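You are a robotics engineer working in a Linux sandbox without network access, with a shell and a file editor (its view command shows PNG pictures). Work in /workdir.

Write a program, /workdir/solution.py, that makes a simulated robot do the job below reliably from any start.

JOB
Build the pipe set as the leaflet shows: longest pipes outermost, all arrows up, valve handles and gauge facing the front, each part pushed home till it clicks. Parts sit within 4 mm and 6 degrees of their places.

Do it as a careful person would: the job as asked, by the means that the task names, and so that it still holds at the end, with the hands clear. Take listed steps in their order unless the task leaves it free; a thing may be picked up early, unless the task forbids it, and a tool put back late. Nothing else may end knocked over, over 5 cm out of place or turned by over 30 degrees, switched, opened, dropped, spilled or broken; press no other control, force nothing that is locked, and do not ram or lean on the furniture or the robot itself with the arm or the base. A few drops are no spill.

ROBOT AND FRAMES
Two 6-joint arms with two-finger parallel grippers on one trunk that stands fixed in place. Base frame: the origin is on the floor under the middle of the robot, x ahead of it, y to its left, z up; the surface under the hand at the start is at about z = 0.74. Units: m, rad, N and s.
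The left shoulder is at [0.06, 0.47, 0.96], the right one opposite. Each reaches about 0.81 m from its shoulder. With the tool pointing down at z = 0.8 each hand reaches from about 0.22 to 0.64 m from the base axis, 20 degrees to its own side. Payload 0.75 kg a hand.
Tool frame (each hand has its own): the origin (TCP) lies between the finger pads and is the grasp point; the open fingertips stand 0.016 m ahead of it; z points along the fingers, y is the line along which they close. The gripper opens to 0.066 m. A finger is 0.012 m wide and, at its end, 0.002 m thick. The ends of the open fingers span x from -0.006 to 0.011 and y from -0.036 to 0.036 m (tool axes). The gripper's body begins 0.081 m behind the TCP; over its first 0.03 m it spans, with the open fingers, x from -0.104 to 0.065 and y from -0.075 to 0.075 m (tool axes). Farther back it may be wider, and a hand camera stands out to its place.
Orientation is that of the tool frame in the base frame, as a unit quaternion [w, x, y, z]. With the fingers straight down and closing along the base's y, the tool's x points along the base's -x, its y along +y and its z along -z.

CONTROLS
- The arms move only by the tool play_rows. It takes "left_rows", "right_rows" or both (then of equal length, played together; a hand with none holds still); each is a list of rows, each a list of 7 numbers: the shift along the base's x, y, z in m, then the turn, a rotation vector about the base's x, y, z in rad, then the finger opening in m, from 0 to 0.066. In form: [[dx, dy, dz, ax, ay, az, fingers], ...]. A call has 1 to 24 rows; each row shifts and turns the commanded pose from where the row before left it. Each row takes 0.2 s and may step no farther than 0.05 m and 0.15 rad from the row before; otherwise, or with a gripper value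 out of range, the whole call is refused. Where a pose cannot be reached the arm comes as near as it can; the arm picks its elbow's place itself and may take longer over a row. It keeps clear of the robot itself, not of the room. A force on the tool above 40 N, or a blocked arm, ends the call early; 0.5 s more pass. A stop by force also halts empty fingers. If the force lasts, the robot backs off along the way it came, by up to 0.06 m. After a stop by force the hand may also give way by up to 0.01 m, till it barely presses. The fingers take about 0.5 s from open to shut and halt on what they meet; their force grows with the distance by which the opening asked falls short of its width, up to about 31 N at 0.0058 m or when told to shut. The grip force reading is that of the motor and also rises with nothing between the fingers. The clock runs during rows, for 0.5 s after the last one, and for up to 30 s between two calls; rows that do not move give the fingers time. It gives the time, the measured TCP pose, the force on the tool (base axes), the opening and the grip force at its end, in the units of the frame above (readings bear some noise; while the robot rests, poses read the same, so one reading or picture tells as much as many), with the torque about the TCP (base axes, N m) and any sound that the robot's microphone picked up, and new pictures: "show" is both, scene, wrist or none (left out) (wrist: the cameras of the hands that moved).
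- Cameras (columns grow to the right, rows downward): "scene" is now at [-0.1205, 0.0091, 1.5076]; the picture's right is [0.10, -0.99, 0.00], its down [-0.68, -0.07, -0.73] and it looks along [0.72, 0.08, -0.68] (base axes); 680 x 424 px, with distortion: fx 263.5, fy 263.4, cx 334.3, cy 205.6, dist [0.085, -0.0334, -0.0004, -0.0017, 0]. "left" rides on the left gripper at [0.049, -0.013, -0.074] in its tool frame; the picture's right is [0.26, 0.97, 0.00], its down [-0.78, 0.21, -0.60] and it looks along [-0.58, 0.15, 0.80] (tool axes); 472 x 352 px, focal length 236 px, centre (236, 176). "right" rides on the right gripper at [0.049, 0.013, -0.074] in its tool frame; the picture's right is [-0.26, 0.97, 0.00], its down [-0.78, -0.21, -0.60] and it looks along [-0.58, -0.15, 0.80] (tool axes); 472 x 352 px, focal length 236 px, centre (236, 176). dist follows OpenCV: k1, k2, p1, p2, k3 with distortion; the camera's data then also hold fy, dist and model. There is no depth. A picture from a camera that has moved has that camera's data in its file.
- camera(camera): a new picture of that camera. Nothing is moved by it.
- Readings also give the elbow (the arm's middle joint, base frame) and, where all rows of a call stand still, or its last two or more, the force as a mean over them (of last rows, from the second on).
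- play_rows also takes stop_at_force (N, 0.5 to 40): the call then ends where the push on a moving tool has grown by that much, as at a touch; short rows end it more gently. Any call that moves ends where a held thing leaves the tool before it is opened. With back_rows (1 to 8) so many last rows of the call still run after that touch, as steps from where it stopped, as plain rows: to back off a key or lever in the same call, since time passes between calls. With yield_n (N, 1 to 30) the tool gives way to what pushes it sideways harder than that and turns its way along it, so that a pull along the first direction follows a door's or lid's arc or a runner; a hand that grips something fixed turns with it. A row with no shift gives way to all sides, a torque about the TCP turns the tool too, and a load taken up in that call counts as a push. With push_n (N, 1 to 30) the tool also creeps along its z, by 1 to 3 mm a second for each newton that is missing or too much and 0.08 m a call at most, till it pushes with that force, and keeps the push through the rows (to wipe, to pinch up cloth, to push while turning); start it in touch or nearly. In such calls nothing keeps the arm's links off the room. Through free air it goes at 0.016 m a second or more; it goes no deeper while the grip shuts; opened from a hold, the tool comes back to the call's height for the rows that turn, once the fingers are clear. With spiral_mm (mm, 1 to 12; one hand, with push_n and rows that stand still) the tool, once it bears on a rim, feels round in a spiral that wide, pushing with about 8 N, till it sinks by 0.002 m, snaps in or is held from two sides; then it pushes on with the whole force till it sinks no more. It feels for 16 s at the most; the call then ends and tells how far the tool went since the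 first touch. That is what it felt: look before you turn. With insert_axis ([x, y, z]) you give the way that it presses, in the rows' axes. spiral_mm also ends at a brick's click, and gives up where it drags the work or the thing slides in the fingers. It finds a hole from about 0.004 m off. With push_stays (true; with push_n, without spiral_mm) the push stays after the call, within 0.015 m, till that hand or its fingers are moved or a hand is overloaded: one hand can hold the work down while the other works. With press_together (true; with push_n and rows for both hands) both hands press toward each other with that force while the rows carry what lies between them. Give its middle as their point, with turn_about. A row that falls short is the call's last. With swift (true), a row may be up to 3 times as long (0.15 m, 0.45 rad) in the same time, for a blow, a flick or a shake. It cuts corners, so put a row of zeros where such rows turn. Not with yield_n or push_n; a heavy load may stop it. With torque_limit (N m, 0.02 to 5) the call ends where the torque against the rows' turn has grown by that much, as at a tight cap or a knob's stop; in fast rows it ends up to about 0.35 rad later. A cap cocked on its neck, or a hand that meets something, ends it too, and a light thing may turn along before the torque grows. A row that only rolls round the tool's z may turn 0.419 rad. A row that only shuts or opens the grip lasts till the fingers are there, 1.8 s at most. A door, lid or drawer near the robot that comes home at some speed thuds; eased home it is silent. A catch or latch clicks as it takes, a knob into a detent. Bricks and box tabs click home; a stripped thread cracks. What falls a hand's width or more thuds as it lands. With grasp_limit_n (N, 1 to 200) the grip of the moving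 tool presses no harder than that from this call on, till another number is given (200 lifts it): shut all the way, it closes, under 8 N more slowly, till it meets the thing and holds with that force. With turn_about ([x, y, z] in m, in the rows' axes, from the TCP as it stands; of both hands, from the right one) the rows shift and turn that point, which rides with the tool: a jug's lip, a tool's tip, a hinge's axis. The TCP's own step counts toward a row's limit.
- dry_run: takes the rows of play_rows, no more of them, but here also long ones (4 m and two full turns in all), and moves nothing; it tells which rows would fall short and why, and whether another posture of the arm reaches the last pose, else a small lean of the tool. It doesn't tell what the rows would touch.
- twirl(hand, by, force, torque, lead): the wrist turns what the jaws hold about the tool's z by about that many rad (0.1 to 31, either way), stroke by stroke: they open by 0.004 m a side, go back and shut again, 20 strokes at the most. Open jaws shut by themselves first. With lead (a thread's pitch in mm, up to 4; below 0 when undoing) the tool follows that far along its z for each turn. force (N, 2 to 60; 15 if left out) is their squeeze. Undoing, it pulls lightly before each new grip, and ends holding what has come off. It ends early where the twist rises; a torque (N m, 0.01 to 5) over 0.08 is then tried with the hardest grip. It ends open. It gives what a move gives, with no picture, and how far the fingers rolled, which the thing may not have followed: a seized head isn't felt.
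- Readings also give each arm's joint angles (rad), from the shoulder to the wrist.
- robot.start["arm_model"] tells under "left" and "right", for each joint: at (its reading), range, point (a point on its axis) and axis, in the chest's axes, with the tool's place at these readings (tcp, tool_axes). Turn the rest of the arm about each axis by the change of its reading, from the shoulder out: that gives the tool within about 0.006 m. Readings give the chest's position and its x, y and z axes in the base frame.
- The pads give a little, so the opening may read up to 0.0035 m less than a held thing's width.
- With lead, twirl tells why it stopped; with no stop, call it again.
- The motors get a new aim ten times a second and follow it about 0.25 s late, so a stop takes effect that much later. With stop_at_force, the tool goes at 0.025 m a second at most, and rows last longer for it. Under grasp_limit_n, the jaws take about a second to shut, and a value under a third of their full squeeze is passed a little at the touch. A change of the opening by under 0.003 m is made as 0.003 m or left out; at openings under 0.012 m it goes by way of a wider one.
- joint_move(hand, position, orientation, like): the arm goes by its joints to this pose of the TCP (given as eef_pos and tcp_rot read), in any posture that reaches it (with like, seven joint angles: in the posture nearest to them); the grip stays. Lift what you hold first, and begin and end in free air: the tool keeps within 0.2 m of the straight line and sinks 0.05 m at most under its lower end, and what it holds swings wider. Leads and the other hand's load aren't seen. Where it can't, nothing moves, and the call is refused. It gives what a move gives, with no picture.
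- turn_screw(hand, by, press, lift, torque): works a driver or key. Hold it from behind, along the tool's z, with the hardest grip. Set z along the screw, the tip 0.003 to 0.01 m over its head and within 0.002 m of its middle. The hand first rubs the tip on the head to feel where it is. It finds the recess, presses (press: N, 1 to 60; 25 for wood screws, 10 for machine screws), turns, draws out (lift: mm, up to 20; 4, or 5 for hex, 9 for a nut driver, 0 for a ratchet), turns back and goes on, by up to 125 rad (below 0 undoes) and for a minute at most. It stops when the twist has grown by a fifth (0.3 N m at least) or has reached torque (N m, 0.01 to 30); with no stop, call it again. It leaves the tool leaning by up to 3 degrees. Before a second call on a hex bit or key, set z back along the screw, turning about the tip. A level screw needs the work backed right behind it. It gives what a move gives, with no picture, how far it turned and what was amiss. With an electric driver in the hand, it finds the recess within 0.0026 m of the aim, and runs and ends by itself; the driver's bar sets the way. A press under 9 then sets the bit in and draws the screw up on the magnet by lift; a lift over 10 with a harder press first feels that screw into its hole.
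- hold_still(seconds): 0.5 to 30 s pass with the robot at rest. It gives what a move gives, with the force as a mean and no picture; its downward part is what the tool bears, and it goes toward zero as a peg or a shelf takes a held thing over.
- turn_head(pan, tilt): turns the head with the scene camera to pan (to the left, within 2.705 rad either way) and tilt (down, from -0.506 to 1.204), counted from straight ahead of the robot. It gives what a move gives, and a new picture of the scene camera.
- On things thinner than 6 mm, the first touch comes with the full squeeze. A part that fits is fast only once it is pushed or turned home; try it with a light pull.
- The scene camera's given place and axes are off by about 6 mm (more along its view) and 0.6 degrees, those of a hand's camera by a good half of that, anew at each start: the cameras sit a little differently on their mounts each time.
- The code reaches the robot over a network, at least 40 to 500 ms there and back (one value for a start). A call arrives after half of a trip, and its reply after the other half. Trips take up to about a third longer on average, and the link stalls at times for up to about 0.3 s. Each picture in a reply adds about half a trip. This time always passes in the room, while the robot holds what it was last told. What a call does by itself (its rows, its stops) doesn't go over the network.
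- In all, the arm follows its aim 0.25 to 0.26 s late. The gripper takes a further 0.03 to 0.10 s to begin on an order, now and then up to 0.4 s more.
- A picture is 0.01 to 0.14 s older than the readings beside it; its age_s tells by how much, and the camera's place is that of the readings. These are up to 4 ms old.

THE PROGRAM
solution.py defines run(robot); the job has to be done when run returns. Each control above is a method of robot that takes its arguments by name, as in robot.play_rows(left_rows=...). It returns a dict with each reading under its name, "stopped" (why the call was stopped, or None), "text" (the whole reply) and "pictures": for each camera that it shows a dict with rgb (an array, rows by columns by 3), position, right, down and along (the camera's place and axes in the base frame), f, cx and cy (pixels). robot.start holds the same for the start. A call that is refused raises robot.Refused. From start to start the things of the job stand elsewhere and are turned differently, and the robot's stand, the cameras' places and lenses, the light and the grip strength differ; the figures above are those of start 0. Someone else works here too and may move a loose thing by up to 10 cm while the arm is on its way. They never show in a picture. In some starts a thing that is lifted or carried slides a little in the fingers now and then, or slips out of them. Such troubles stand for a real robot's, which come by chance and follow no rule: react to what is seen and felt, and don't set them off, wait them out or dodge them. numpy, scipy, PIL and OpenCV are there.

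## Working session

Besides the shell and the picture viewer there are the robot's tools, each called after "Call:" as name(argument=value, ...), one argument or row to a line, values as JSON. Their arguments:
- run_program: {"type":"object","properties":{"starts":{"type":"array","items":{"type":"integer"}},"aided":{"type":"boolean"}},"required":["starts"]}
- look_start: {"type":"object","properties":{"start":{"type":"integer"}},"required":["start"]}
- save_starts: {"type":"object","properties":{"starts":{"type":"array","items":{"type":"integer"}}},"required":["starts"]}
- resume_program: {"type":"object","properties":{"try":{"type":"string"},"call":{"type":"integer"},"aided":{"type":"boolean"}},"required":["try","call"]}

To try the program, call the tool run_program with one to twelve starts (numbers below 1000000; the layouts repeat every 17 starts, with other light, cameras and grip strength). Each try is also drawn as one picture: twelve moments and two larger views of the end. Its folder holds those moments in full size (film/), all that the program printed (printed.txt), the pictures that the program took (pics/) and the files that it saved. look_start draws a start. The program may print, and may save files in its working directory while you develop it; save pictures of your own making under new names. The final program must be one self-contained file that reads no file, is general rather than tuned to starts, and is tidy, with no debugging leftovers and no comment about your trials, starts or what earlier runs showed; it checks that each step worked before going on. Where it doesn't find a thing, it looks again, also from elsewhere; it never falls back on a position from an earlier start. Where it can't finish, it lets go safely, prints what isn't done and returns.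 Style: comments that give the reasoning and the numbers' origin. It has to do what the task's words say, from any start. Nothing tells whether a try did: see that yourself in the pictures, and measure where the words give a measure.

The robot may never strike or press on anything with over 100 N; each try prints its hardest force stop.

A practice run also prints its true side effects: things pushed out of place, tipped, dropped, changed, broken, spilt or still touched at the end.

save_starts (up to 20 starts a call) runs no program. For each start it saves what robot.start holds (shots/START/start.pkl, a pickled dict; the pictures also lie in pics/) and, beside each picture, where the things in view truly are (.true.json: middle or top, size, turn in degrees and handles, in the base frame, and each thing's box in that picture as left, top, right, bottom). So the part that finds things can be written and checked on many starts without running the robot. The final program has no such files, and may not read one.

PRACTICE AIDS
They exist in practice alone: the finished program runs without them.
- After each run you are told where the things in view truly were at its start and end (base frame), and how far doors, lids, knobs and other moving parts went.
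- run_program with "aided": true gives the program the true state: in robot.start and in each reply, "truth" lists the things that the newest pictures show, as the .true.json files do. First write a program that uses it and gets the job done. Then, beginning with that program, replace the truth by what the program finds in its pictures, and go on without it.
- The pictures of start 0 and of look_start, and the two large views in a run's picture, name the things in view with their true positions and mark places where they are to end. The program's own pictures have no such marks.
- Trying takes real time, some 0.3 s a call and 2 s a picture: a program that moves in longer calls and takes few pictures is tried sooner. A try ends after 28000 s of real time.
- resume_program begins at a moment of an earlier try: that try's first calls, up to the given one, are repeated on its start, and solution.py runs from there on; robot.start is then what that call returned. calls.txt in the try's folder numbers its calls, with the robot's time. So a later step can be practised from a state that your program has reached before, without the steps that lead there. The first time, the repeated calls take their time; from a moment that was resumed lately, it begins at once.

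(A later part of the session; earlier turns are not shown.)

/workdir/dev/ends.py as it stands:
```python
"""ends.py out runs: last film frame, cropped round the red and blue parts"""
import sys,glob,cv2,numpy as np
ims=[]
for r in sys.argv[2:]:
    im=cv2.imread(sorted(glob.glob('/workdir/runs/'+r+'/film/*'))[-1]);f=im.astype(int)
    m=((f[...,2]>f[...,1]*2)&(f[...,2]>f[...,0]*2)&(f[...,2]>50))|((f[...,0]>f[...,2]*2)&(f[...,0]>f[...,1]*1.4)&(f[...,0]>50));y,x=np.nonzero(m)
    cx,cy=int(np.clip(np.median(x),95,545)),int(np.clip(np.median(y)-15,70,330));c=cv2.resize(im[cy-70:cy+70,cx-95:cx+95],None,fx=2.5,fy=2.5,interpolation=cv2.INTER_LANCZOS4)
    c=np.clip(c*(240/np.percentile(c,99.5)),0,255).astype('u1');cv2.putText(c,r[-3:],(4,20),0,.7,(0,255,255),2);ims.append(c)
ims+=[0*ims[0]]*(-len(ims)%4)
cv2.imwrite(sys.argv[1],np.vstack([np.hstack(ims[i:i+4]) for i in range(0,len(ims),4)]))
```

Call:
run_program(
  starts=[239,241,242,243,245,247,248,250,251,253,254,264],
)

```text
start 239: the program ran to its end; ended at 1867 s after 677 calls; force stops 0; side effects: none; picture: runs/034_start239/film.png
truly, at the start (base frame, m): riser board middle [0.397, 0.035, 0.777], turned -91.0 degrees; red taped copper pipe middle [0.23, 0.384, 0.792], turned -88.0 degrees; blue taped copper pipe middle [0.233, 0.284, 0.786], turned -88.0 degrees; long copper pipe middle [0.293, 0.436, 0.804], turned -88.0 degrees; long plastic pipe middle [0.294, 0.386, 0.804], turned -88.0 degrees; red collet cover middle [0.293, 0.151, 0.747], turned -35.0 degrees; red collet cover middle [0.523, -0.175, 0.747], turned 43.0 degrees; blue collet cover middle [0.385, 0.367, 0.747], turned 31.0 degrees; blue collet cover middle [0.278, 0.001, 0.747], turned 64.0 degrees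; red service valve middle [0.274, -0.243, 0.759], turned 66.0 degrees; blue service valve middle [0.216, -0.456, 0.759], turned -145.0 degrees; check valve middle [0.257, -0.352, 0.793], turned -96.0 degrees; push-on gauge middle [0.332, -0.439, 0.803], turned -96.0 degrees; red taped plastic pipe middle [0.296, 0.336, 0.786], turned -88.0 degrees; blue taped plastic pipe middle [0.229, 0.434, 0.792], turned -88.0 degrees; grey blanking plug middle [0.366, 0.292, 0.749], turned 76.0 degrees
truly, at the end (base frame, m): riser board middle [0.399, 0.038, 0.777], turned -91.0 degrees; red taped copper pipe middle [0.405, 0.083, 0.835], turned 90.0 degrees; blue taped copper pipe middle [0.402, -0.007, 0.829], turned 52.0 degrees; long copper pipe middle [0.407, 0.173, 0.847], turned 43.0 degrees; long plastic pipe middle [0.4, -0.097, 0.847], turned -38.0 degrees; red collet cover middle [0.407, 0.173, 0.817], turned 135.0 degrees; red collet cover middle [0.405, 0.083, 0.817], turned -14.0 degrees; blue collet cover middle [0.402, -0.007, 0.817], turned 107.0 degrees; blue collet cover middle [0.4, -0.097, 0.817], turned -22.0 degrees; red service valve middle [0.4, 0.083, 0.893], turned -92.0 degrees; blue service valve middle [0.398, -0.007, 0.881], turned -92.0 degrees; check valve middle [0.407, 0.173, 0.92], turned 180.0 degrees; push-on gauge middle [0.4, -0.097, 0.93], turned -90.0 degrees; red taped plastic pipe middle [0.405, 0.083, 0.945], turned 118.0 degrees; blue taped plastic pipe middle [0.403, -0.007, 0.939], turned 58.0 degrees; grey blanking plug middle [0.407, 0.173, 0.958], turned 86.0 degrees
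Looking again: the collet cover on the long plastic pipe is not where it was.
16 of 16 parts have clicked home.

start 241: the program ran to its end; ended at 1666 s after 644 calls; force stops 0; side effects: none; picture: runs/034_start241/film.png
truly, at the start (base frame, m): riser board middle [0.495, 0.02, 0.777], turned -90.0 degrees; red taped copper pipe middle [0.404, 0.411, 0.792], turned -61.0 degrees; blue taped copper pipe middle [0.452, 0.323, 0.786], turned -61.0 degrees; long copper pipe middle [0.436, 0.486, 0.804], turned -61.0 degrees; long plastic pipe middle [0.46, 0.442, 0.804], turned -61.0 degrees; red collet cover middle [0.368, 0.069, 0.747], turned -46.0 degrees; red collet cover middle [0.322, -0.154, 0.747], turned -156.0 degrees; blue collet cover middle [0.617, 0.068, 0.747], turned 164.0 degrees; blue collet cover middle [0.365, 0.127, 0.747], turned 34.0 degrees; red service valve middle [0.401, -0.171, 0.754], turned 86.0 degrees; blue service valve middle [0.364, -0.455, 0.759], turned -113.0 degrees; check valve middle [0.365, -0.337, 0.793], turned -79.0 degrees; push-on gauge middle [0.462, -0.398, 0.803], turned -79.0 degrees; red taped plastic pipe middle [0.484, 0.398, 0.786], turned -61.0 degrees; blue taped plastic pipe middle [0.379, 0.455, 0.792], turned -61.0 degrees; grey blanking plug middle [0.413, 0.191, 0.749], turned -68.0 degrees
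truly, at the end (base frame, m): riser board middle [0.495, 0.021, 0.777], turned -90.0 degrees; red taped copper pipe middle [0.5, 0.066, 0.835], turned 139.0 degrees; blue taped copper pipe middle [0.5, -0.024, 0.829], turned 167.0 degrees; long copper pipe middle [0.5, 0.156, 0.847], turned 78.0 degrees; long plastic pipe middle [0.5, -0.114, 0.847], turned -8.0 degrees; red collet cover middle [0.5, 0.156, 0.817], turned -11.0 degrees; red collet cover middle [0.5, 0.066, 0.817], turned -63.0 degrees; blue collet cover middle [0.5, -0.114, 0.817], turned -171.0 degrees; blue collet cover middle [0.5, -0.024, 0.817], turned 5.0 degrees; red service valve middle [0.496, 0.066, 0.893], turned -90.0 degrees; blue service valve middle [0.495, -0.024, 0.881], turned -90.0 degrees; check valve middle [0.5, 0.156, 0.92], turned 30.0 degrees; push-on gauge middle [0.5, -0.114, 0.93], turned -88.0 degrees; red taped plastic pipe middle [0.501, 0.066, 0.945], turned 138.0 degrees; blue taped plastic pipe middle [0.5, -0.024, 0.939], turned 171.0 degrees; grey blanking plug middle [0.5, 0.156, 0.958], turned 115.0 degrees
Looking again: the collet cover on the long copper pipe is not where it was.
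16 of 16 parts have clicked home.

start 242: the program ran to its end; ended at 1552 s after 632 calls; force stops 0; side effects: none; picture: runs/034_start242/film.png
truly, at the start (base frame, m): riser board middle [0.555, 0.0, 0.777], turned 93.0 degrees; red taped copper pipe middle [0.348, 0.237, 0.792], turned -70.0 degrees; blue taped copper pipe middle [0.383, 0.143, 0.786], turned -70.0 degrees; long copper pipe middle [0.391, 0.306, 0.804], turned -70.0 degrees; long plastic pipe middle [0.408, 0.259, 0.804], turned -70.0 degrees; red collet cover middle [0.334, 0.025, 0.747], turned -102.0 degrees; red collet cover middle [0.297, -0.311, 0.747], turned -11.0 degrees; blue collet cover middle [0.366, -0.073, 0.747], turned -20.0 degrees; blue collet cover middle [0.29, -0.055, 0.747], turned 91.0 degrees; red service valve middle [0.403, -0.224, 0.754], turned 84.0 degrees; blue service valve middle [0.389, -0.413, 0.79], turned -91.0 degrees; check valve middle [0.377, -0.358, 0.765], turned 83.0 degrees; push-on gauge middle [0.478, -0.425, 0.803], turned -91.0 degrees; red taped plastic pipe middle [0.426, 0.212, 0.786], turned -70.0 degrees; blue taped plastic pipe middle [0.331, 0.284, 0.792], turned -70.0 degrees; grey blanking plug middle [0.459, 0.451, 0.749], turned 19.0 degrees
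truly, at the end (base frame, m): riser board middle [0.552, 0.003, 0.777], turned 93.0 degrees; red taped copper pipe middle [0.549, -0.042, 0.835], turned -159.0 degrees; blue taped copper pipe middle [0.545, 0.048, 0.829], turned -179.0 degrees; long copper pipe middle [0.553, -0.132, 0.847], turned -172.0 degrees; long plastic pipe middle [0.541, 0.138, 0.847], turned -48.0 degrees; red collet cover middle [0.553, -0.132, 0.817], turned -129.0 degrees; red collet cover middle [0.549, -0.042, 0.817], turned 72.0 degrees; blue collet cover middle [0.541, 0.138, 0.817], turned 13.0 degrees; blue collet cover middle [0.545, 0.048, 0.817], turned -160.0 degrees; red service valve middle [0.554, -0.042, 0.893], turned 93.0 degrees; blue service valve middle [0.55, 0.048, 0.881], turned 93.0 degrees; check valve middle [0.553, -0.132, 0.92], turned 176.0 degrees; push-on gauge middle [0.541, 0.138, 0.93], turned 95.0 degrees; red taped plastic pipe middle [0.549, -0.042, 0.945], turned -130.0 degrees; blue taped plastic pipe middle [0.545, 0.048, 0.939], turned -158.0 degrees; grey blanking plug middle [0.553, -0.132, 0.958], turned 144.0 degrees
Looking again: the fingers were stopped short of the collet cover on the long plastic pipe.
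16 of 16 parts have clicked home.

start 243: the program ran to its end; ended at 1375 s after 559 calls; force stops 0; side effects: none; picture: runs/034_start243/film.png
truly, at the start (base frame, m): riser board middle [0.526, -0.019, 0.777], turned -83.0 degrees; red taped copper pipe middle [0.506, 0.389, 0.792], turned -112.0 degrees; blue taped copper pipe middle [0.469, 0.297, 0.786], turned -112.0 degrees; long copper pipe middle [0.584, 0.412, 0.804], turned -112.0 degrees; long plastic pipe middle [0.566, 0.365, 0.804], turned -112.0 degrees; red collet cover middle [0.396, -0.084, 0.747], turned 157.0 degrees; red collet cover middle [0.323, -0.263, 0.747], turned 65.0 degrees; blue collet cover middle [0.326, -0.106, 0.747], turned 7.0 degrees; blue collet cover middle [0.275, -0.065, 0.747], turned -136.0 degrees; red service valve middle [0.418, -0.286, 0.759], turned 163.0 degrees; blue service valve middle [0.417, -0.439, 0.79], turned -102.0 degrees; check valve middle [0.436, -0.374, 0.793], turned -102.0 degrees; push-on gauge middle [0.502, -0.468, 0.803], turned -102.0 degrees; red taped plastic pipe middle [0.547, 0.319, 0.786], turned -112.0 degrees; blue taped plastic pipe middle [0.525, 0.436, 0.792], turned -112.0 degrees; grey blanking plug middle [0.307, 0.05, 0.749], turned 3.0 degrees
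truly, at the end (base frame, m): riser board middle [0.526, -0.016, 0.777], turned -83.0 degrees; red taped copper pipe middle [0.525, 0.029, 0.835], turned 135.0 degrees; blue taped copper pipe middle [0.536, -0.06, 0.829], turned 173.0 degrees; long copper pipe middle [0.514, 0.118, 0.847], turned -100.0 degrees; long plastic pipe middle [0.547, -0.15, 0.847], turned -168.0 degrees; red collet cover middle [0.514, 0.118, 0.817], turned 165.0 degrees; red collet cover middle [0.525, 0.029, 0.817], turned 151.0 degrees; blue collet cover middle [0.547, -0.15, 0.817], turned -131.0 degrees; blue collet cover middle [0.536, -0.06, 0.817], turned 92.0 degrees; red service valve middle [0.521, 0.028, 0.893], turned -82.0 degrees; blue service valve middle [0.532, -0.061, 0.881], turned -84.0 degrees; check valve middle [0.514, 0.118, 0.92], turned 14.0 degrees; push-on gauge middle [0.547, -0.15, 0.93], turned -81.0 degrees; red taped plastic pipe middle [0.525, 0.029, 0.945], turned 158.0 degrees; blue taped plastic pipe middle [0.536, -0.06, 0.939], turned 173.0 degrees; grey blanking plug middle [0.514, 0.118, 0.958], turned 89.0 degrees
Looking again: the collet cover on the red taped copper pipe is not where it was.
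16 of 16 parts have clicked home.

start 245: the program ran to its end; ended at 1743 s after 695 calls; force stops 0; side effects: none; picture: runs/034_start245/film.png
truly, at the start (base frame, m): riser board middle [0.532, 0.012, 0.777], turned -88.0 degrees; red taped copper pipe middle [0.448, 0.389, 0.792], turned -88.0 degrees; blue taped copper pipe middle [0.451, 0.289, 0.786], turned -88.0 degrees; long copper pipe middle [0.511, 0.441, 0.804], turned -88.0 degrees; long plastic pipe middle [0.512, 0.391, 0.804], turned -88.0 degrees; red collet cover middle [0.289, 0.29, 0.747], turned -168.0 degrees; red collet cover middle [0.421, -0.084, 0.747], turned 13.0 degrees; blue collet cover middle [0.418, 0.081, 0.747], turned -64.0 degrees; blue collet cover middle [0.339, -0.038, 0.747], turned 50.0 degrees; red service valve middle [0.395, -0.139, 0.754], turned 79.0 degrees; blue service valve middle [0.43, -0.419, 0.79], turned -110.0 degrees; check valve middle [0.457, -0.356, 0.793], turned -110.0 degrees; push-on gauge middle [0.51, -0.458, 0.803], turned -110.0 degrees; red taped plastic pipe middle [0.513, 0.341, 0.786], turned -88.0 degrees; blue taped plastic pipe middle [0.447, 0.439, 0.792], turned -88.0 degrees; grey blanking plug middle [0.57, 0.413, 0.749], turned -84.0 degrees
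truly, at the end (base frame, m): riser board middle [0.532, 0.011, 0.777], turned -87.0 degrees; red taped copper pipe middle [0.534, 0.056, 0.835], turned -169.0 degrees; long copper pipe middle [0.53, 0.146, 0.847], turned -5.0 degrees; long plastic pipe middle [0.543, -0.124, 0.847], turned -139.0 degrees; red collet cover middle [0.534, 0.056, 0.817], turned -34.0 degrees; red collet cover middle [0.53, 0.146, 0.817], turned 52.0 degrees; blue collet cover middle [0.539, -0.034, 0.817], turned -105.0 degrees; blue collet cover middle [0.543, -0.124, 0.817], turned -7.0 degrees; red service valve middle [0.53, 0.056, 0.893], turned -87.0 degrees; blue service valve middle [0.534, -0.034, 0.881], turned -88.0 degrees; check valve middle [0.53, 0.146, 0.92], turned -3.0 degrees; push-on gauge middle [0.543, -0.124, 0.93], turned -85.0 degrees; red taped plastic pipe middle [0.534, 0.056, 0.945], turned -172.0 degrees; blue taped plastic pipe middle [0.539, -0.034, 0.939], turned 172.0 degrees; grey blanking plug middle [0.53, 0.146, 0.958], turned 41.0 degrees; test link middle [0.537, 0.011, 0.986], turned -87.0 degrees
Looking again: the collet cover on the blue taped copper pipe is not where it was.
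16 of 16 parts have clicked home.

start 247: the program ran to its end; ended at 1577 s after 667 calls; force stops 0; side effects: none; picture: runs/034_start247/film.png
truly, at the start (base frame, m): riser board middle [0.548, -0.051, 0.777], turned 4.0 degrees; red taped copper pipe middle [0.437, 0.422, 0.792], turned -71.0 degrees; blue taped copper pipe middle [0.47, 0.328, 0.786], turned -71.0 degrees; long copper pipe middle [0.48, 0.491, 0.804], turned -71.0 degrees; long plastic pipe middle [0.497, 0.443, 0.804], turned -71.0 degrees; red collet cover middle [0.45, 0.102, 0.747], turned 56.0 degrees; red collet cover middle [0.524, -0.174, 0.747], turned -37.0 degrees; blue collet cover middle [0.329, 0.375, 0.747], turned -145.0 degrees; blue collet cover middle [0.541, 0.076, 0.747], turned 173.0 degrees; red service valve middle [0.322, -0.181, 0.754], turned 46.0 degrees; blue service valve middle [0.289, -0.38, 0.79], turned -100.0 degrees; check valve middle [0.306, -0.314, 0.793], turned -100.0 degrees; push-on gauge middle [0.351, -0.4, 0.767], turned -40.0 degrees; red taped plastic pipe middle [0.514, 0.396, 0.786], turned -71.0 degrees; blue taped plastic pipe middle [0.42, 0.469, 0.792], turned -71.0 degrees; grey blanking plug middle [0.34, 0.291, 0.749], turned 106.0 degrees
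truly, at the end (base frame, m): riser board middle [0.451, -0.047, 0.777], turned -3.0 degrees; red taped copper pipe middle [0.406, -0.04, 0.835], turned 170.0 degrees; blue taped copper pipe middle [0.496, -0.044, 0.829], turned 176.0 degrees; long copper pipe middle [0.316, -0.035, 0.847], turned -68.0 degrees; long plastic pipe middle [0.586, -0.049, 0.847], turned -169.0 degrees; red collet cover middle [0.316, -0.035, 0.817], turned -58.0 degrees; red collet cover middle [0.406, -0.04, 0.817], turned -1.0 degrees; blue collet cover middle [0.496, -0.044, 0.817], turned 121.0 degrees; blue collet cover middle [0.586, -0.049, 0.817], turned 117.0 degrees; red service valve middle [0.406, -0.044, 0.893], turned -1.0 degrees; blue service valve middle [0.496, -0.049, 0.881], turned -3.0 degrees; check valve middle [0.316, -0.035, 0.92], turned 70.0 degrees; push-on gauge middle [0.586, -0.049, 0.93], turned -4.0 degrees; red taped plastic pipe middle [0.406, -0.04, 0.945], turned -12.0 degrees; blue taped plastic pipe middle [0.496, -0.044, 0.939], turned 150.0 degrees; grey blanking plug middle [0.316, -0.035, 0.958], turned 54.0 degrees
Looking again: the collet cover on the red taped copper pipe is not where it was.
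16 of 16 parts have clicked home.

start 248: the program ran to its end; ended at 1649 s after 607 calls; force stops 0; side effects: none; picture: runs/034_start248/film.png
truly, at the start (base frame, m): riser board middle [0.477, 0.001, 0.777], turned -86.0 degrees; red taped copper pipe middle [0.416, 0.354, 0.792], turned -89.0 degrees; blue taped copper pipe middle [0.417, 0.254, 0.786], turned -89.0 degrees; long copper pipe middle [0.479, 0.405, 0.804], turned -89.0 degrees; long plastic pipe middle [0.48, 0.355, 0.804], turned -89.0 degrees; red collet cover middle [0.354, 0.228, 0.747], turned 85.0 degrees; red collet cover middle [0.6, -0.037, 0.747], turned 60.0 degrees; blue collet cover middle [0.314, -0.039, 0.747], turned -154.0 degrees; blue collet cover middle [0.327, 0.062, 0.747], turned 44.0 degrees; red service valve middle [0.472, -0.271, 0.79], turned -99.0 degrees; blue service valve middle [0.451, -0.405, 0.79], turned -99.0 degrees; check valve middle [0.371, -0.248, 0.755], turned 133.0 degrees; push-on gauge middle [0.537, -0.429, 0.803], turned -99.0 degrees; red taped plastic pipe middle [0.48, 0.305, 0.786], turned -89.0 degrees; blue taped plastic pipe middle [0.415, 0.404, 0.792], turned -89.0 degrees; grey blanking plug middle [0.577, 0.331, 0.749], turned -129.0 degrees
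truly, at the end (base frame, m): riser board middle [0.467, -0.009, 0.777], turned -86.0 degrees; red taped copper pipe middle [0.47, 0.037, 0.835], turned 100.0 degrees; blue taped copper pipe middle [0.475, -0.053, 0.829], turned 165.0 degrees; long copper pipe middle [0.464, 0.126, 0.847], turned 29.0 degrees; long plastic pipe middle [0.481, -0.143, 0.847], turned -28.0 degrees; red collet cover middle [0.464, 0.126, 0.817], turned 49.0 degrees; red collet cover middle [0.47, 0.037, 0.817], turned -2.0 degrees; blue collet cover middle [0.481, -0.143, 0.817], turned 75.0 degrees; blue collet cover middle [0.475, -0.053, 0.817], turned 23.0 degrees; red service valve middle [0.465, 0.036, 0.893], turned -87.0 degrees; blue service valve middle [0.47, -0.054, 0.881], turned -85.0 degrees; check valve middle [0.464, 0.126, 0.92], turned -125.0 degrees; push-on gauge middle [0.481, -0.143, 0.93], turned -84.0 degrees; red taped plastic pipe middle [0.47, 0.037, 0.945], turned -14.0 degrees; blue taped plastic pipe middle [0.475, -0.053, 0.939], turned -167.0 degrees; grey blanking plug middle [0.464, 0.126, 0.958], turned 79.0 degrees
16 of 16 parts have clicked home.

start 250: the program ran to its end; ended at 1726 s after 652 calls; force stops 0; side effects: none; picture: runs/034_start250/film.png
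truly, at the start (base frame, m): riser board middle [0.508, 0.031, 0.777], turned -91.0 degrees; red taped copper pipe middle [0.45, 0.413, 0.792], turned -70.0 degrees; blue taped copper pipe middle [0.484, 0.319, 0.786], turned -70.0 degrees; long copper pipe middle [0.494, 0.482, 0.804], turned -70.0 degrees; long plastic pipe middle [0.511, 0.435, 0.804], turned -70.0 degrees; red collet cover middle [0.3, 0.351, 0.747], turned 111.0 degrees; red collet cover middle [0.419, 0.074, 0.747], turned 51.0 degrees; blue collet cover middle [0.397, 0.176, 0.747], turned 47.0 degrees; blue collet cover middle [0.346, 0.023, 0.747], turned -34.0 degrees; red service valve middle [0.338, -0.237, 0.759], turned 102.0 degrees; blue service valve middle [0.315, -0.411, 0.79], turned -102.0 degrees; check valve middle [0.333, -0.346, 0.793], turned -102.0 degrees; push-on gauge middle [0.399, -0.439, 0.803], turned -102.0 degrees; red taped plastic pipe middle [0.527, 0.388, 0.786], turned -70.0 degrees; blue taped plastic pipe middle [0.434, 0.46, 0.792], turned -70.0 degrees; grey blanking plug middle [0.28, 0.195, 0.749], turned -144.0 degrees
truly, at the end (base frame, m): riser board middle [0.505, 0.032, 0.777], turned -91.0 degrees; red taped copper pipe middle [0.511, 0.077, 0.835], turned 134.0 degrees; blue taped copper pipe middle [0.509, -0.013, 0.829], turned 179.0 degrees; long copper pipe middle [0.512, 0.167, 0.847], turned 65.0 degrees; long plastic pipe middle [0.508, -0.103, 0.847], turned -23.0 degrees; red collet cover middle [0.511, 0.077, 0.817], turned -148.0 degrees; red collet cover middle [0.512, 0.167, 0.817], turned -45.0 degrees; blue collet cover middle [0.509, -0.013, 0.817], turned 16.0 degrees; blue collet cover middle [0.508, -0.103, 0.817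], turned 37.0 degrees; red service valve middle [0.506, 0.077, 0.893], turned -91.0 degrees; blue service valve middle [0.505, -0.013, 0.881], turned -90.0 degrees; check valve middle [0.512, 0.167, 0.92], turned -123.0 degrees; push-on gauge middle [0.508, -0.103, 0.93], turned -89.0 degrees; red taped plastic pipe middle [0.511, 0.077, 0.945], turned 146.0 degrees; blue taped plastic pipe middle [0.509, -0.013, 0.939], turned -37.0 degrees; grey blanking plug middle [0.512, 0.167, 0.958], turned 162.0 degrees
Looking again: the collet cover on the long plastic pipe is not where it was.
16 of 16 parts have clicked home.

start 251: the program ran to its end; ended at 1650 s after 677 calls; force stops 0; side effects: none; picture: runs/034_start251/film.png
truly, at the start (base frame, m): riser board middle [0.618, -0.071, 0.777], turned -159.0 degrees; red taped copper pipe middle [0.422, 0.274, 0.792], turned -77.0 degrees; blue taped copper pipe middle [0.443, 0.177, 0.786], turned -77.0 degrees; long copper pipe middle [0.473, 0.337, 0.804], turned -77.0 degrees; long plastic pipe middle [0.484, 0.288, 0.804], turned -77.0 degrees; red collet cover middle [0.308, 0.305, 0.747], turned -105.0 degrees; red collet cover middle [0.309, -0.116, 0.747], turned -39.0 degrees; blue collet cover middle [0.595, 0.121, 0.747], turned -114.0 degrees; blue collet cover middle [0.444, 0.087, 0.747], turned 79.0 degrees; red service valve middle [0.521, -0.303, 0.79], turned -105.0 degrees; blue service valve middle [0.485, -0.434, 0.79], turned -105.0 degrees; check valve middle [0.507, -0.37, 0.793], turned -105.0 degrees; push-on gauge middle [0.568, -0.467, 0.803], turned -105.0 degrees; red taped plastic pipe middle [0.495, 0.24, 0.786], turned -77.0 degrees; blue taped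 plastic pipe middle [0.411, 0.323, 0.792], turned -77.0 degrees; grey blanking plug middle [0.281, 0.002, 0.749], turned -178.0 degrees
truly, at the end (base frame, m): riser board middle [0.448, -0.175, 0.777], turned -162.0 degrees; red taped copper pipe middle [0.492, -0.166, 0.835], turned -163.0 degrees; blue taped copper pipe middle [0.406, -0.194, 0.829], turned -33.0 degrees; long copper pipe middle [0.578, -0.139, 0.847], turned -178.0 degrees; long plastic pipe middle [0.321, -0.222, 0.847], turned -83.0 degrees; red collet cover middle [0.492, -0.166, 0.817], turned 62.0 degrees; red collet cover middle [0.578, -0.139, 0.817], turned 109.0 degrees; blue collet cover middle [0.406, -0.194, 0.817], turned 18.0 degrees; blue collet cover middle [0.321, -0.222, 0.817], turned 93.0 degrees; red service valve middle [0.491, -0.162, 0.893], turned -162.0 degrees; blue service valve middle [0.405, -0.189, 0.881], turned -162.0 degrees; check valve middle [0.578, -0.139, 0.92], turned 28.0 degrees; push-on gauge middle [0.321, -0.221, 0.93], turned -161.0 degrees; red taped plastic pipe middle [0.492, -0.166, 0.945], turned -45.0 degrees; blue taped plastic pipe middle [0.406, -0.194, 0.939], turned -41.0 degrees; grey blanking plug middle [0.578, -0.139, 0.958], turned -116.0 degrees
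Looking again: the red taped plastic pipe caught on the rim.
16 of 16 parts have clicked home.

start 253: the program ran to its end; ended at 1409 s after 598 calls; force stops 0; side effects: none; picture: runs/034_start253/film.png
truly, at the start (base frame, m): riser board middle [0.445, 0.005, 0.777], turned -90.0 degrees; red taped copper pipe middle [0.456, 0.411, 0.792], turned -106.0 degrees; blue taped copper pipe middle [0.428, 0.315, 0.786], turned -106.0 degrees; long copper pipe middle [0.531, 0.441, 0.804], turned -106.0 degrees; long plastic pipe middle [0.517, 0.393, 0.804], turned -106.0 degrees; red collet cover middle [0.354, 0.277, 0.747], turned 161.0 degrees; red collet cover middle [0.29, -0.119, 0.747], turned -161.0 degrees; blue collet cover middle [0.554, 0.085, 0.747], turned 11.0 degrees; blue collet cover middle [0.597, -0.111, 0.747], turned -122.0 degrees; red service valve middle [0.432, -0.254, 0.79], turned -106.0 degrees; blue service valve middle [0.393, -0.385, 0.79], turned -106.0 degrees; check valve middle [0.395, -0.32, 0.767], turned -62.0 degrees; push-on gauge middle [0.475, -0.419, 0.803], turned -106.0 degrees; red taped plastic pipe middle [0.503, 0.345, 0.786], turned -106.0 degrees; blue taped plastic pipe middle [0.47, 0.459, 0.792], turned -106.0 degrees; grey blanking plug middle [0.498, 0.238, 0.749], turned -108.0 degrees
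truly, at the end (base frame, m): riser board middle [0.444, 0.004, 0.777], turned -90.0 degrees; red taped copper pipe middle [0.449, 0.049, 0.835], turned 72.0 degrees; blue taped copper pipe middle [0.449, -0.041, 0.829], turned -30.0 degrees; long copper pipe middle [0.448, 0.139, 0.847], turned 8.0 degrees; long plastic pipe middle [0.45, -0.131, 0.847], turned 135.0 degrees; red collet cover middle [0.448, 0.139, 0.817], turned 5.0 degrees; red collet cover middle [0.449, 0.049, 0.817], turned -73.0 degrees; blue collet cover middle [0.449, -0.041, 0.817], turned -18.0 degrees; blue collet cover middle [0.45, -0.131, 0.817], turned -97.0 degrees; red service valve middle [0.444, 0.049, 0.893], turned -90.0 degrees; blue service valve middle [0.445, -0.041, 0.881], turned -91.0 degrees; check valve middle [0.448, 0.139, 0.92], turned -131.0 degrees; push-on gauge middle [0.45, -0.131, 0.93], turned -89.0 degrees; red taped plastic pipe middle [0.449, 0.049, 0.945], turned 103.0 degrees; blue taped plastic pipe middle [0.449, -0.041, 0.939], turned 113.0 degrees; grey blanking plug middle [0.448, 0.139, 0.958], turned 99.0 degrees
16 of 16 parts have clicked home.

start 254: the program ran to its end; ended at 1637 s after 683 calls; force stops 0; side effects: none; picture: runs/034_start254/film.png
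truly, at the start (base frame, m): riser board middle [0.571, 0.005, 0.777], turned 97.0 degrees; red taped copper pipe middle [0.48, 0.42, 0.792], turned -100.0 degrees; blue taped copper pipe middle [0.463, 0.321, 0.786], turned -100.0 degrees; long copper pipe middle [0.552, 0.459, 0.804], turned -100.0 degrees; long plastic pipe middle [0.543, 0.409, 0.804], turned -100.0 degrees; red collet cover middle [0.343, 0.193, 0.747], turned 37.0 degrees; red collet cover middle [0.347, -0.204, 0.747], turned -134.0 degrees; blue collet cover middle [0.368, 0.415, 0.747], turned -4.0 degrees; blue collet cover middle [0.448, 0.055, 0.747], turned 103.0 degrees; red service valve middle [0.463, -0.283, 0.79], turned -83.0 degrees; blue service valve middle [0.478, -0.461, 0.761], turned -55.0 degrees; check valve middle [0.49, -0.387, 0.767], turned 58.0 degrees; push-on gauge middle [0.569, -0.416, 0.803], turned -83.0 degrees; red taped plastic pipe middle [0.535, 0.36, 0.786], turned -100.0 degrees; blue taped plastic pipe middle [0.489, 0.469, 0.792], turned -100.0 degrees; grey blanking plug middle [0.459, 0.58, 0.749], turned -163.0 degrees
truly, at the end (base frame, m): riser board middle [0.573, 0.006, 0.777], turned 97.0 degrees; red taped copper pipe middle [0.574, -0.039, 0.835], turned 156.0 degrees; blue taped copper pipe middle [0.563, 0.05, 0.829], turned 126.0 degrees; long copper pipe middle [0.585, -0.128, 0.847], turned 93.0 degrees; long plastic pipe middle [0.552, 0.14, 0.847], turned -88.0 degrees; red collet cover middle [0.574, -0.039, 0.817], turned -43.0 degrees; red collet cover middle [0.585, -0.128, 0.817], turned -109.0 degrees; blue collet cover middle [0.563, 0.05, 0.817], turned -90.0 degrees; blue collet cover middle [0.552, 0.14, 0.817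], turned 115.0 degrees; red service valve middle [0.578, -0.038, 0.893], turned 99.0 degrees; blue service valve middle [0.567, 0.051, 0.881], turned 97.0 degrees; check valve middle [0.585, -0.128, 0.92], turned -174.0 degrees; push-on gauge middle [0.552, 0.14, 0.93], turned 98.0 degrees; red taped plastic pipe middle [0.574, -0.039, 0.945], turned -165.0 degrees; blue taped plastic pipe middle [0.563, 0.05, 0.939], turned 148.0 degrees; grey blanking plug middle [0.585, -0.128, 0.958], turned 32.0 degrees
Looking again: the test link is not where it was.
16 of 16 parts have clicked home.

start 264: the program ran to its end; ended at 1579 s after 662 calls; force stops 0; side effects: none; picture: runs/034_start264/film.png
truly, at the start (base frame, m): riser board middle [0.548, -0.051, 0.777], turned 4.0 degrees; red taped copper pipe middle [0.437, 0.422, 0.792], turned -71.0 degrees; blue taped copper pipe middle [0.47, 0.328, 0.786], turned -71.0 degrees; long copper pipe middle [0.48, 0.491, 0.804], turned -71.0 degrees; long plastic pipe middle [0.497, 0.443, 0.804], turned -71.0 degrees; red collet cover middle [0.45, 0.102, 0.747], turned 56.0 degrees; red collet cover middle [0.524, -0.174, 0.747], turned -37.0 degrees; blue collet cover middle [0.329, 0.375, 0.747], turned -145.0 degrees; blue collet cover middle [0.541, 0.076, 0.747], turned 173.0 degrees; red service valve middle [0.322, -0.181, 0.754], turned 46.0 degrees; blue service valve middle [0.289, -0.38, 0.79], turned -100.0 degrees; check valve middle [0.306, -0.314, 0.793], turned -100.0 degrees; push-on gauge middle [0.351, -0.4, 0.767], turned -40.0 degrees; red taped plastic pipe middle [0.514, 0.396, 0.786], turned -71.0 degrees; blue taped plastic pipe middle [0.42, 0.469, 0.792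], turned -71.0 degrees; grey blanking plug middle [0.34, 0.291, 0.749], turned 106.0 degrees
truly, at the end (base frame, m): riser board middle [0.442, -0.064, 0.777], turned 5.0 degrees; red taped copper pipe middle [0.397, -0.062, 0.835], turned 127.0 degrees; blue taped copper pipe middle [0.487, -0.055, 0.829], turned 146.0 degrees; long copper pipe middle [0.307, -0.07, 0.847], turned -58.0 degrees; long plastic pipe middle [0.576, -0.047, 0.847], turned -25.0 degrees; red collet cover middle [0.307, -0.07, 0.817], turned 31.0 degrees; red collet cover middle [0.397, -0.062, 0.817], turned 81.0 degrees; blue collet cover middle [0.487, -0.055, 0.817], turned -117.0 degrees; blue collet cover middle [0.576, -0.047, 0.817], turned 125.0 degrees; red service valve middle [0.397, -0.067, 0.893], turned 5.0 degrees; blue service valve middle [0.487, -0.059, 0.881], turned 4.0 degrees; check valve middle [0.307, -0.07, 0.92], turned -81.0 degrees; push-on gauge middle [0.576, -0.048, 0.93], turned 2.0 degrees; red taped plastic pipe middle [0.397, -0.062, 0.945], turned -65.0 degrees; blue taped plastic pipe middle [0.487, -0.055, 0.939], turned 138.0 degrees; grey blanking plug middle [0.307, -0.07, 0.958], turned 71.0 degrees
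Looking again: the collet cover on the long copper pipe is not where it was.
16 of 16 parts have clicked home.
```

```bash
cd /workdir/dev; cp ../solution.py final_034.py; cp -r s s_034; python3 ends.py /workdir/v/e1.png 034_start239 034_start241 034_start242 034_start243 034_start245 034_start247; python3 ends.py /workdir/v/e2.png 034_start248 034_start250 034_start251 034_start253 034_start254 034_start264; cat arrows.py; python3 arrows.py /workdir/v/a1.png 034_start239:0.399,0.038,-91 034_start241:0.495,0.021,-90 034_start242:0.552,0.003,93 034_start243:0.526,-0.016,-83 034_start245:0.532,0.011,-87 034_start247:0.451,-0.047,-3; python3 arrows.py /workdir/v/a2.png 034_start248:0.467,-0.009,-86 034_start250:0.505,0.032,-91 034_start251:0.448,-0.175,-162 034_start253:0.444,0.004,-90 034_start254:0.573,0.006,97 034_start264:0.442,-0.064,5; ls -la /workdir/v/e1.png /workdir/v/e2.png /workdir/v/a1.png /workdir/v/a2.png
```

```text
"""arrows.py out run:x,y,turn ...: upright crops of every arrow band and of the link, from late hand pictures"""
import sys,glob,json,cv2,numpy as np
rows=[]
for a in sys.argv[2:]:
    r,b=a.split(':');bx,by,th=map(float,b.split(','));th=np.radians(th);ex=np.array([np.cos(th),np.sin(th),0]);ey=np.array([-ex[1],ex[0],0])
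    fs=sorted(glob.glob('/workdir/runs/'+r+'/pics/*_[lr]*.png'),key=lambda f:int(f.split('/')[-1].split('_')[0]));J=[json.load(open(f[:-3]+'json')) for f in fs];crops=[]
    for x,z,since,half in ((-.045,.842,.3,.02),(.045,.831,.3,.02),(-.135,.866,.3,.02),(.135,.866,.3,.02),(-.135,.92,.85,.025),(-.045,.945,.94,.02),(.045,.946,.94,.02),(0,.97,1,.07)):
        P=np.array([bx,by,z])+x*ex+.005*ey;c=[]
        for f,j in list(zip(fs,J))[min(int(since*len(fs)),len(fs)-2):]:
            e=np.array(j['position']);R=np.array([j['right'],j['down'],j['along']]);v=P-e;D=np.linalg.norm(v);p=R@v
            if p[2]<.04: continue
            s=np.cross(v,[0,0,1]);s/=np.linalg.norm(s);w=half*(.75 if half<.05 else 1)
            C=np.array([P-w*s+[0,0,half],P+w*s+[0,0,half],P+w*s-[0,0,half],P-w*s-[0,0,half]]);q=(C-e)@R.T;u=q[:,:2]/q[:,2:]*236+[236,176]
            if half<.05 and ((u<0).any() or (u>[472,352]).any()) or (q[:,2]<.02).any(): continue
            W=150 if half>.05 else 112
            M=cv2.getPerspectiveTransform(u.astype('f4'),np.array([[0,0],[W,0],[W,150],[0,150]],'f4'));im=cv2.warpPerspective(cv2.imread(f),M,(W,150),flags=cv2.INTER_CUBIC)
            m=im[45:105,W//4:3*W//4].astype(float);sat=(m.max(2)-m.min(2));g=m.min(2)
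            col=((sat>40)&((m[...,1]<m.max(2)-5))).mean() if half<.05 else abs(v@ey)/D
            c.append((min(col,.4)*np.hypot(*v[:2])/D/max(D,.11)*(g.std()**.5 if half<.05 else 1),im))
        im=max(c,key=lambda t:t[0])[1] if c else np.zeros((150,112,3),'u1');crops.append(np.clip(im*(230/max(np.percentile(im,99),60)),0,255).astype('u1'))
    row=np.hstack(crops);row=np.pad(row,((0,2),(0,940-row.shape[1]),(0,0)));cv2.putText(row,r[-3:],(2,14),0,.5,(0,255,255),2);rows.append(row)
h=(len(rows)+1)//2;rows+=[0*rows[0]]*(2*h-len(rows))
cv2.imwrite(sys.argv[1],np.hstack([np.vstack(rows[:h]),np.vstack(rows[h:])]))
-rw-r--r-- 1 agent agent 1438912 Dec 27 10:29 /workdir/v/a1.png
-rw-r--r-- 1 agent agent 1439555 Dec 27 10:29 /workdir/v/a2.png
-rw-r--r-- 1 agent agent 1106026 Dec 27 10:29 /workdir/v/e1.png
-rw-r--r-- 1 agent agent 1073632 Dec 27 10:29 /workdir/v/e2.png
```

View /workdir/v/e1.png

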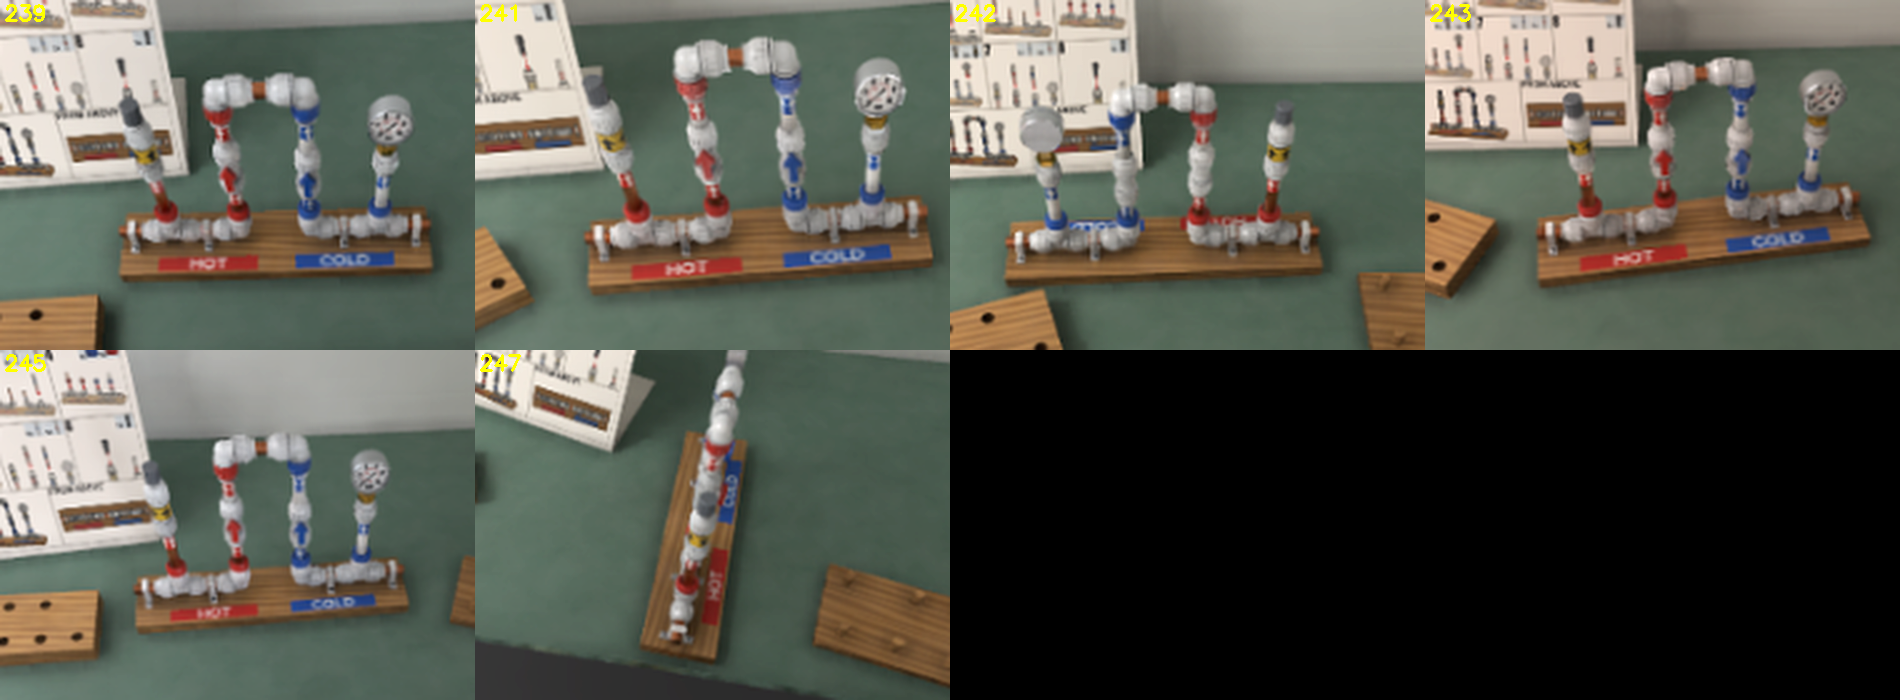

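View /workdir/v/e2.png

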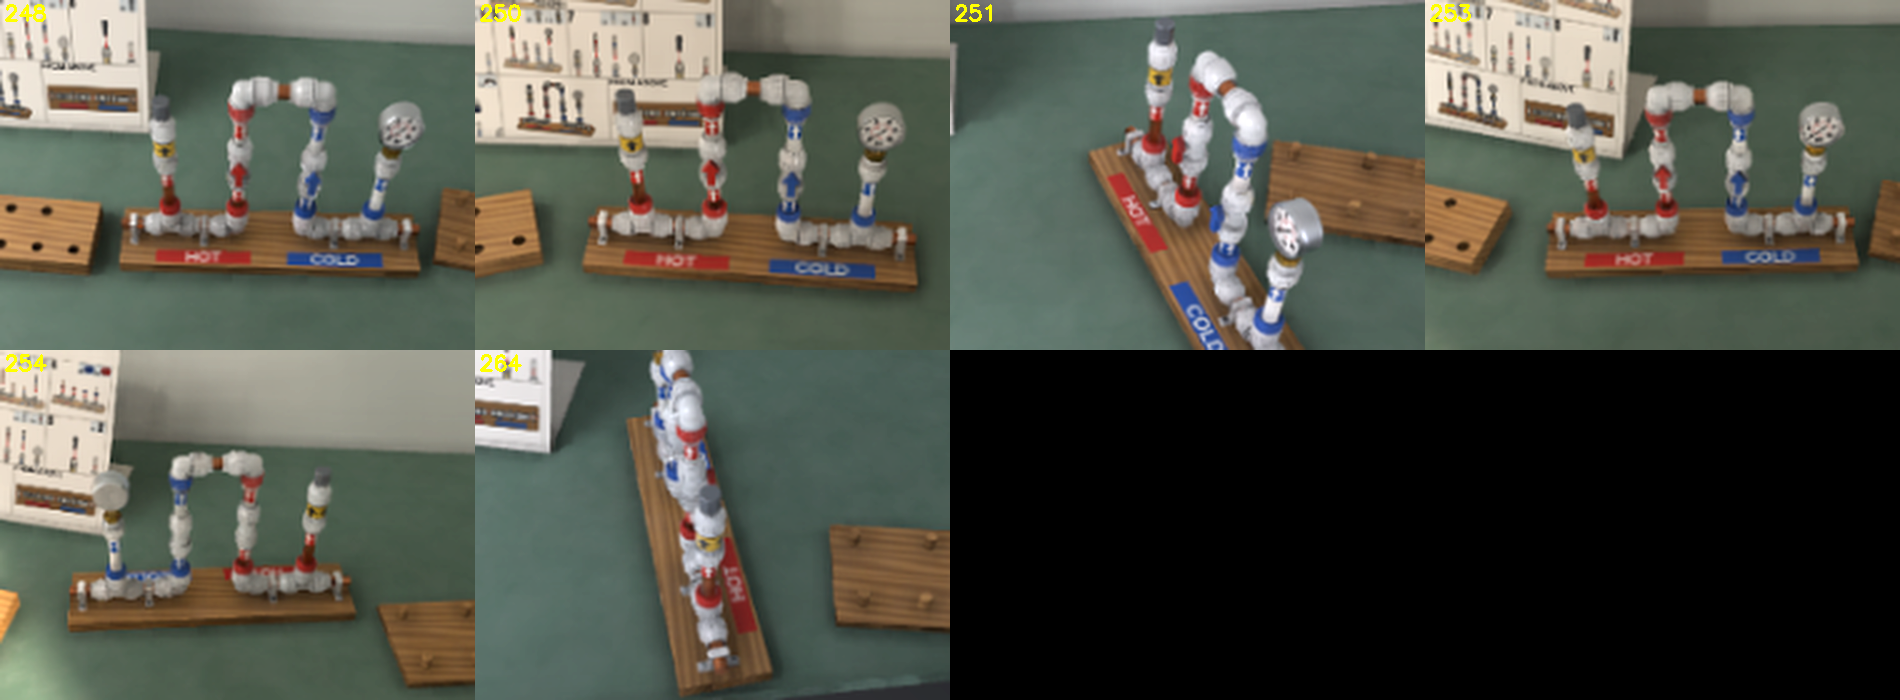

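View /workdir/v/a1.png

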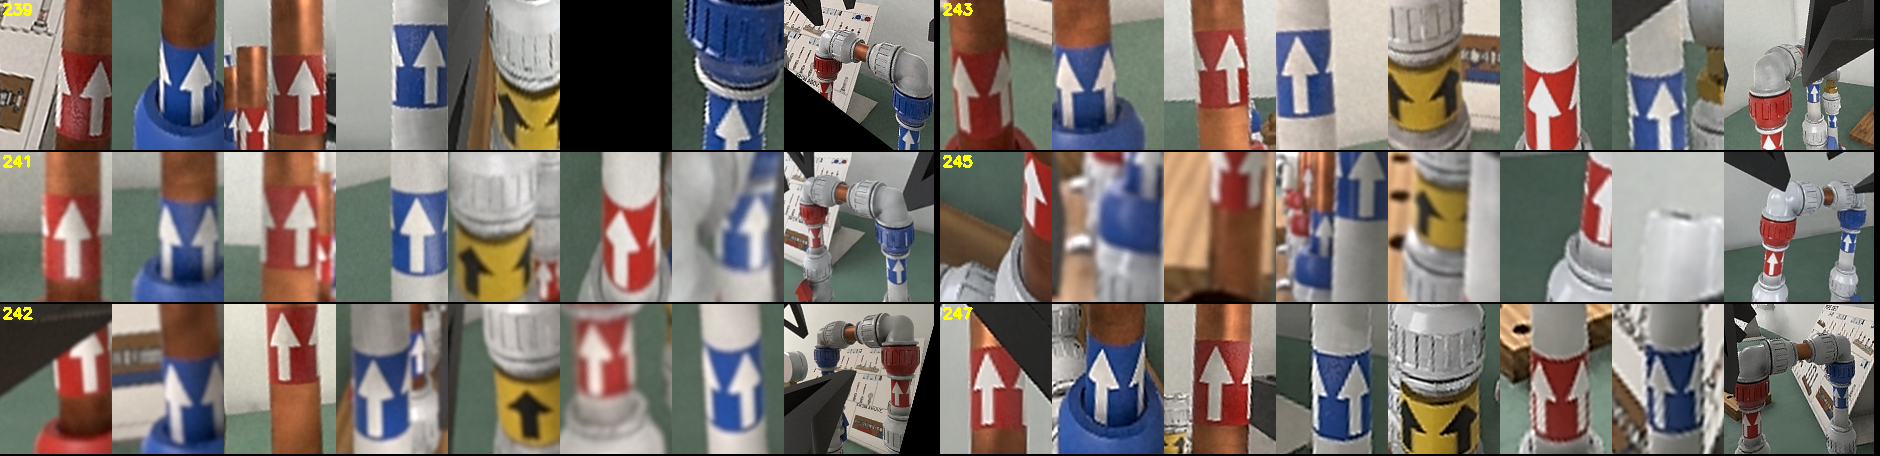

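View /workdir/v/a2.png

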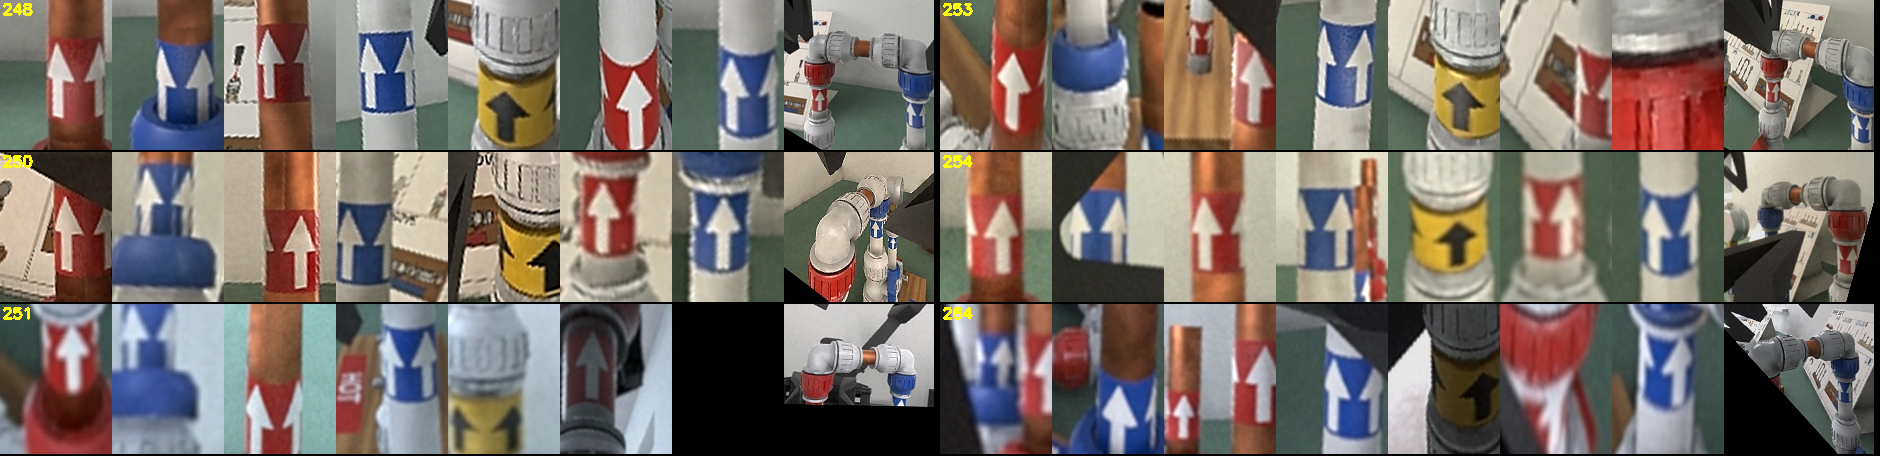

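```bash
cd /workdir/dev; cat band.py; python3 band.py /workdir/v/b.png 034_start239:0.399,0.038,-91:-0.045,0.945,0.88 034_start245:0.532,0.011,-87:0.045,0.831,0.3 034_start253:0.444,0.004,-90:0.045,0.831,0.3 034_start264:0.442,-0.064,5:-0.045,0.945,0.88 034_start251:0.448,-0.175,-162:0.045,0.946,0.93; ls -la /workdir/v/b.png; for r in /workdir/runs/034_start*; do echo $r; grep -i -c "thud" $r/calls.txt; grep -i "hardest\|force stop" $r/printed.txt | head -2; done; head -20 /workdir/runs/034_start251/calls.txt
```

```text
"""band.py out run:bx,by,turn:x,z,since ...: eight upright crops of one arrow band"""
import sys,glob,json,cv2,numpy as np
rows=[]
for a in sys.argv[2:]:
    r,b,c=a.split(':');bx,by,th=map(float,b.split(','));x,z,since=map(float,c.split(','));th=np.radians(th);ex=np.array([np.cos(th),np.sin(th),0]);ey=np.array([-ex[1],ex[0],0])
    fs=sorted(glob.glob('/workdir/runs/'+r+'/pics/*_[lr]*.png'),key=lambda f:int(f.split('/')[-1].split('_')[0]));P=np.array([bx,by,z])+x*ex+.005*ey;c=[];h=.035
    for f in fs[int(since*len(fs)):]:
        j=json.load(open(f[:-3]+'json'));e=np.array(j['position']);R=np.array([j['right'],j['down'],j['along']]);v=P-e;D=np.linalg.norm(v);p=R@v
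        if p[2]<.05 or (abs(p[:2]/p[2])>[.9,.66]).any(): continue
        s=np.cross(v,[0,0,1]);s/=np.linalg.norm(s);C=np.array([P-h*s+[0,0,h],P+h*s+[0,0,h],P+h*s-[0,0,h],P-h*s-[0,0,h]]);q=(C-e)@R.T;u=q[:,:2]/q[:,2:]*236+[236,176]
        im=cv2.warpPerspective(cv2.imread(f),cv2.getPerspectiveTransform(u.astype('f4'),np.array([[0,0],[150,0],[150,150],[0,150]],'f4')),(150,150),flags=cv2.INTER_CUBIC)
        if im[50:100,50:100].mean()>55: c.append((np.hypot(*v[:2])/D/max(D,.12),im))
    c=[t[1] for t in sorted(c,key=lambda t:-t[0])][:20:2];row=np.hstack(c+[np.zeros((150,150,3),'u1')]*(10-len(c)));cv2.putText(row,r[-3:],(2,14),0,.5,(0,255,255),2);rows.append(row)
cv2.imwrite(sys.argv[1],np.vstack(rows))
-rw-r--r-- 1 agent agent 1022760 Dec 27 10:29 /workdir/v/b.png
/workdir/runs/034_start239
0
/workdir/runs/034_start241
0
/workdir/runs/034_start242
0
/workdir/runs/034_start243
0
/workdir/runs/034_start245
0
/workdir/runs/034_start247
0
/workdir/runs/034_start248
0
/workdir/runs/034_start250
0
/workdir/runs/034_start251
0
/workdir/runs/034_start253
0
/workdir/runs/034_start254
0
/workdir/runs/034_start264
0
1 2.0 s joint_move
2 3.4 s joint_move
3 4.2 s play_rows
4 8.3 s play_rows
5 9.1 s play_rows
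6 12.9 s play_rows
7 13.7 s play_rows
8 16.6 s play_rows
9 17.5 s play_rows
10 20.6 s play_rows
11 21.4 s play_rows
12 25.4 s play_rows
13 26.2 s play_rows
14 29.0 s play_rows
15 29.8 s play_rows
16 33.9 s play_rows
17 34.8 s play_rows
18 38.5 s play_rows
19 39.3 s play_rows
20 42.3 s play_rows
```

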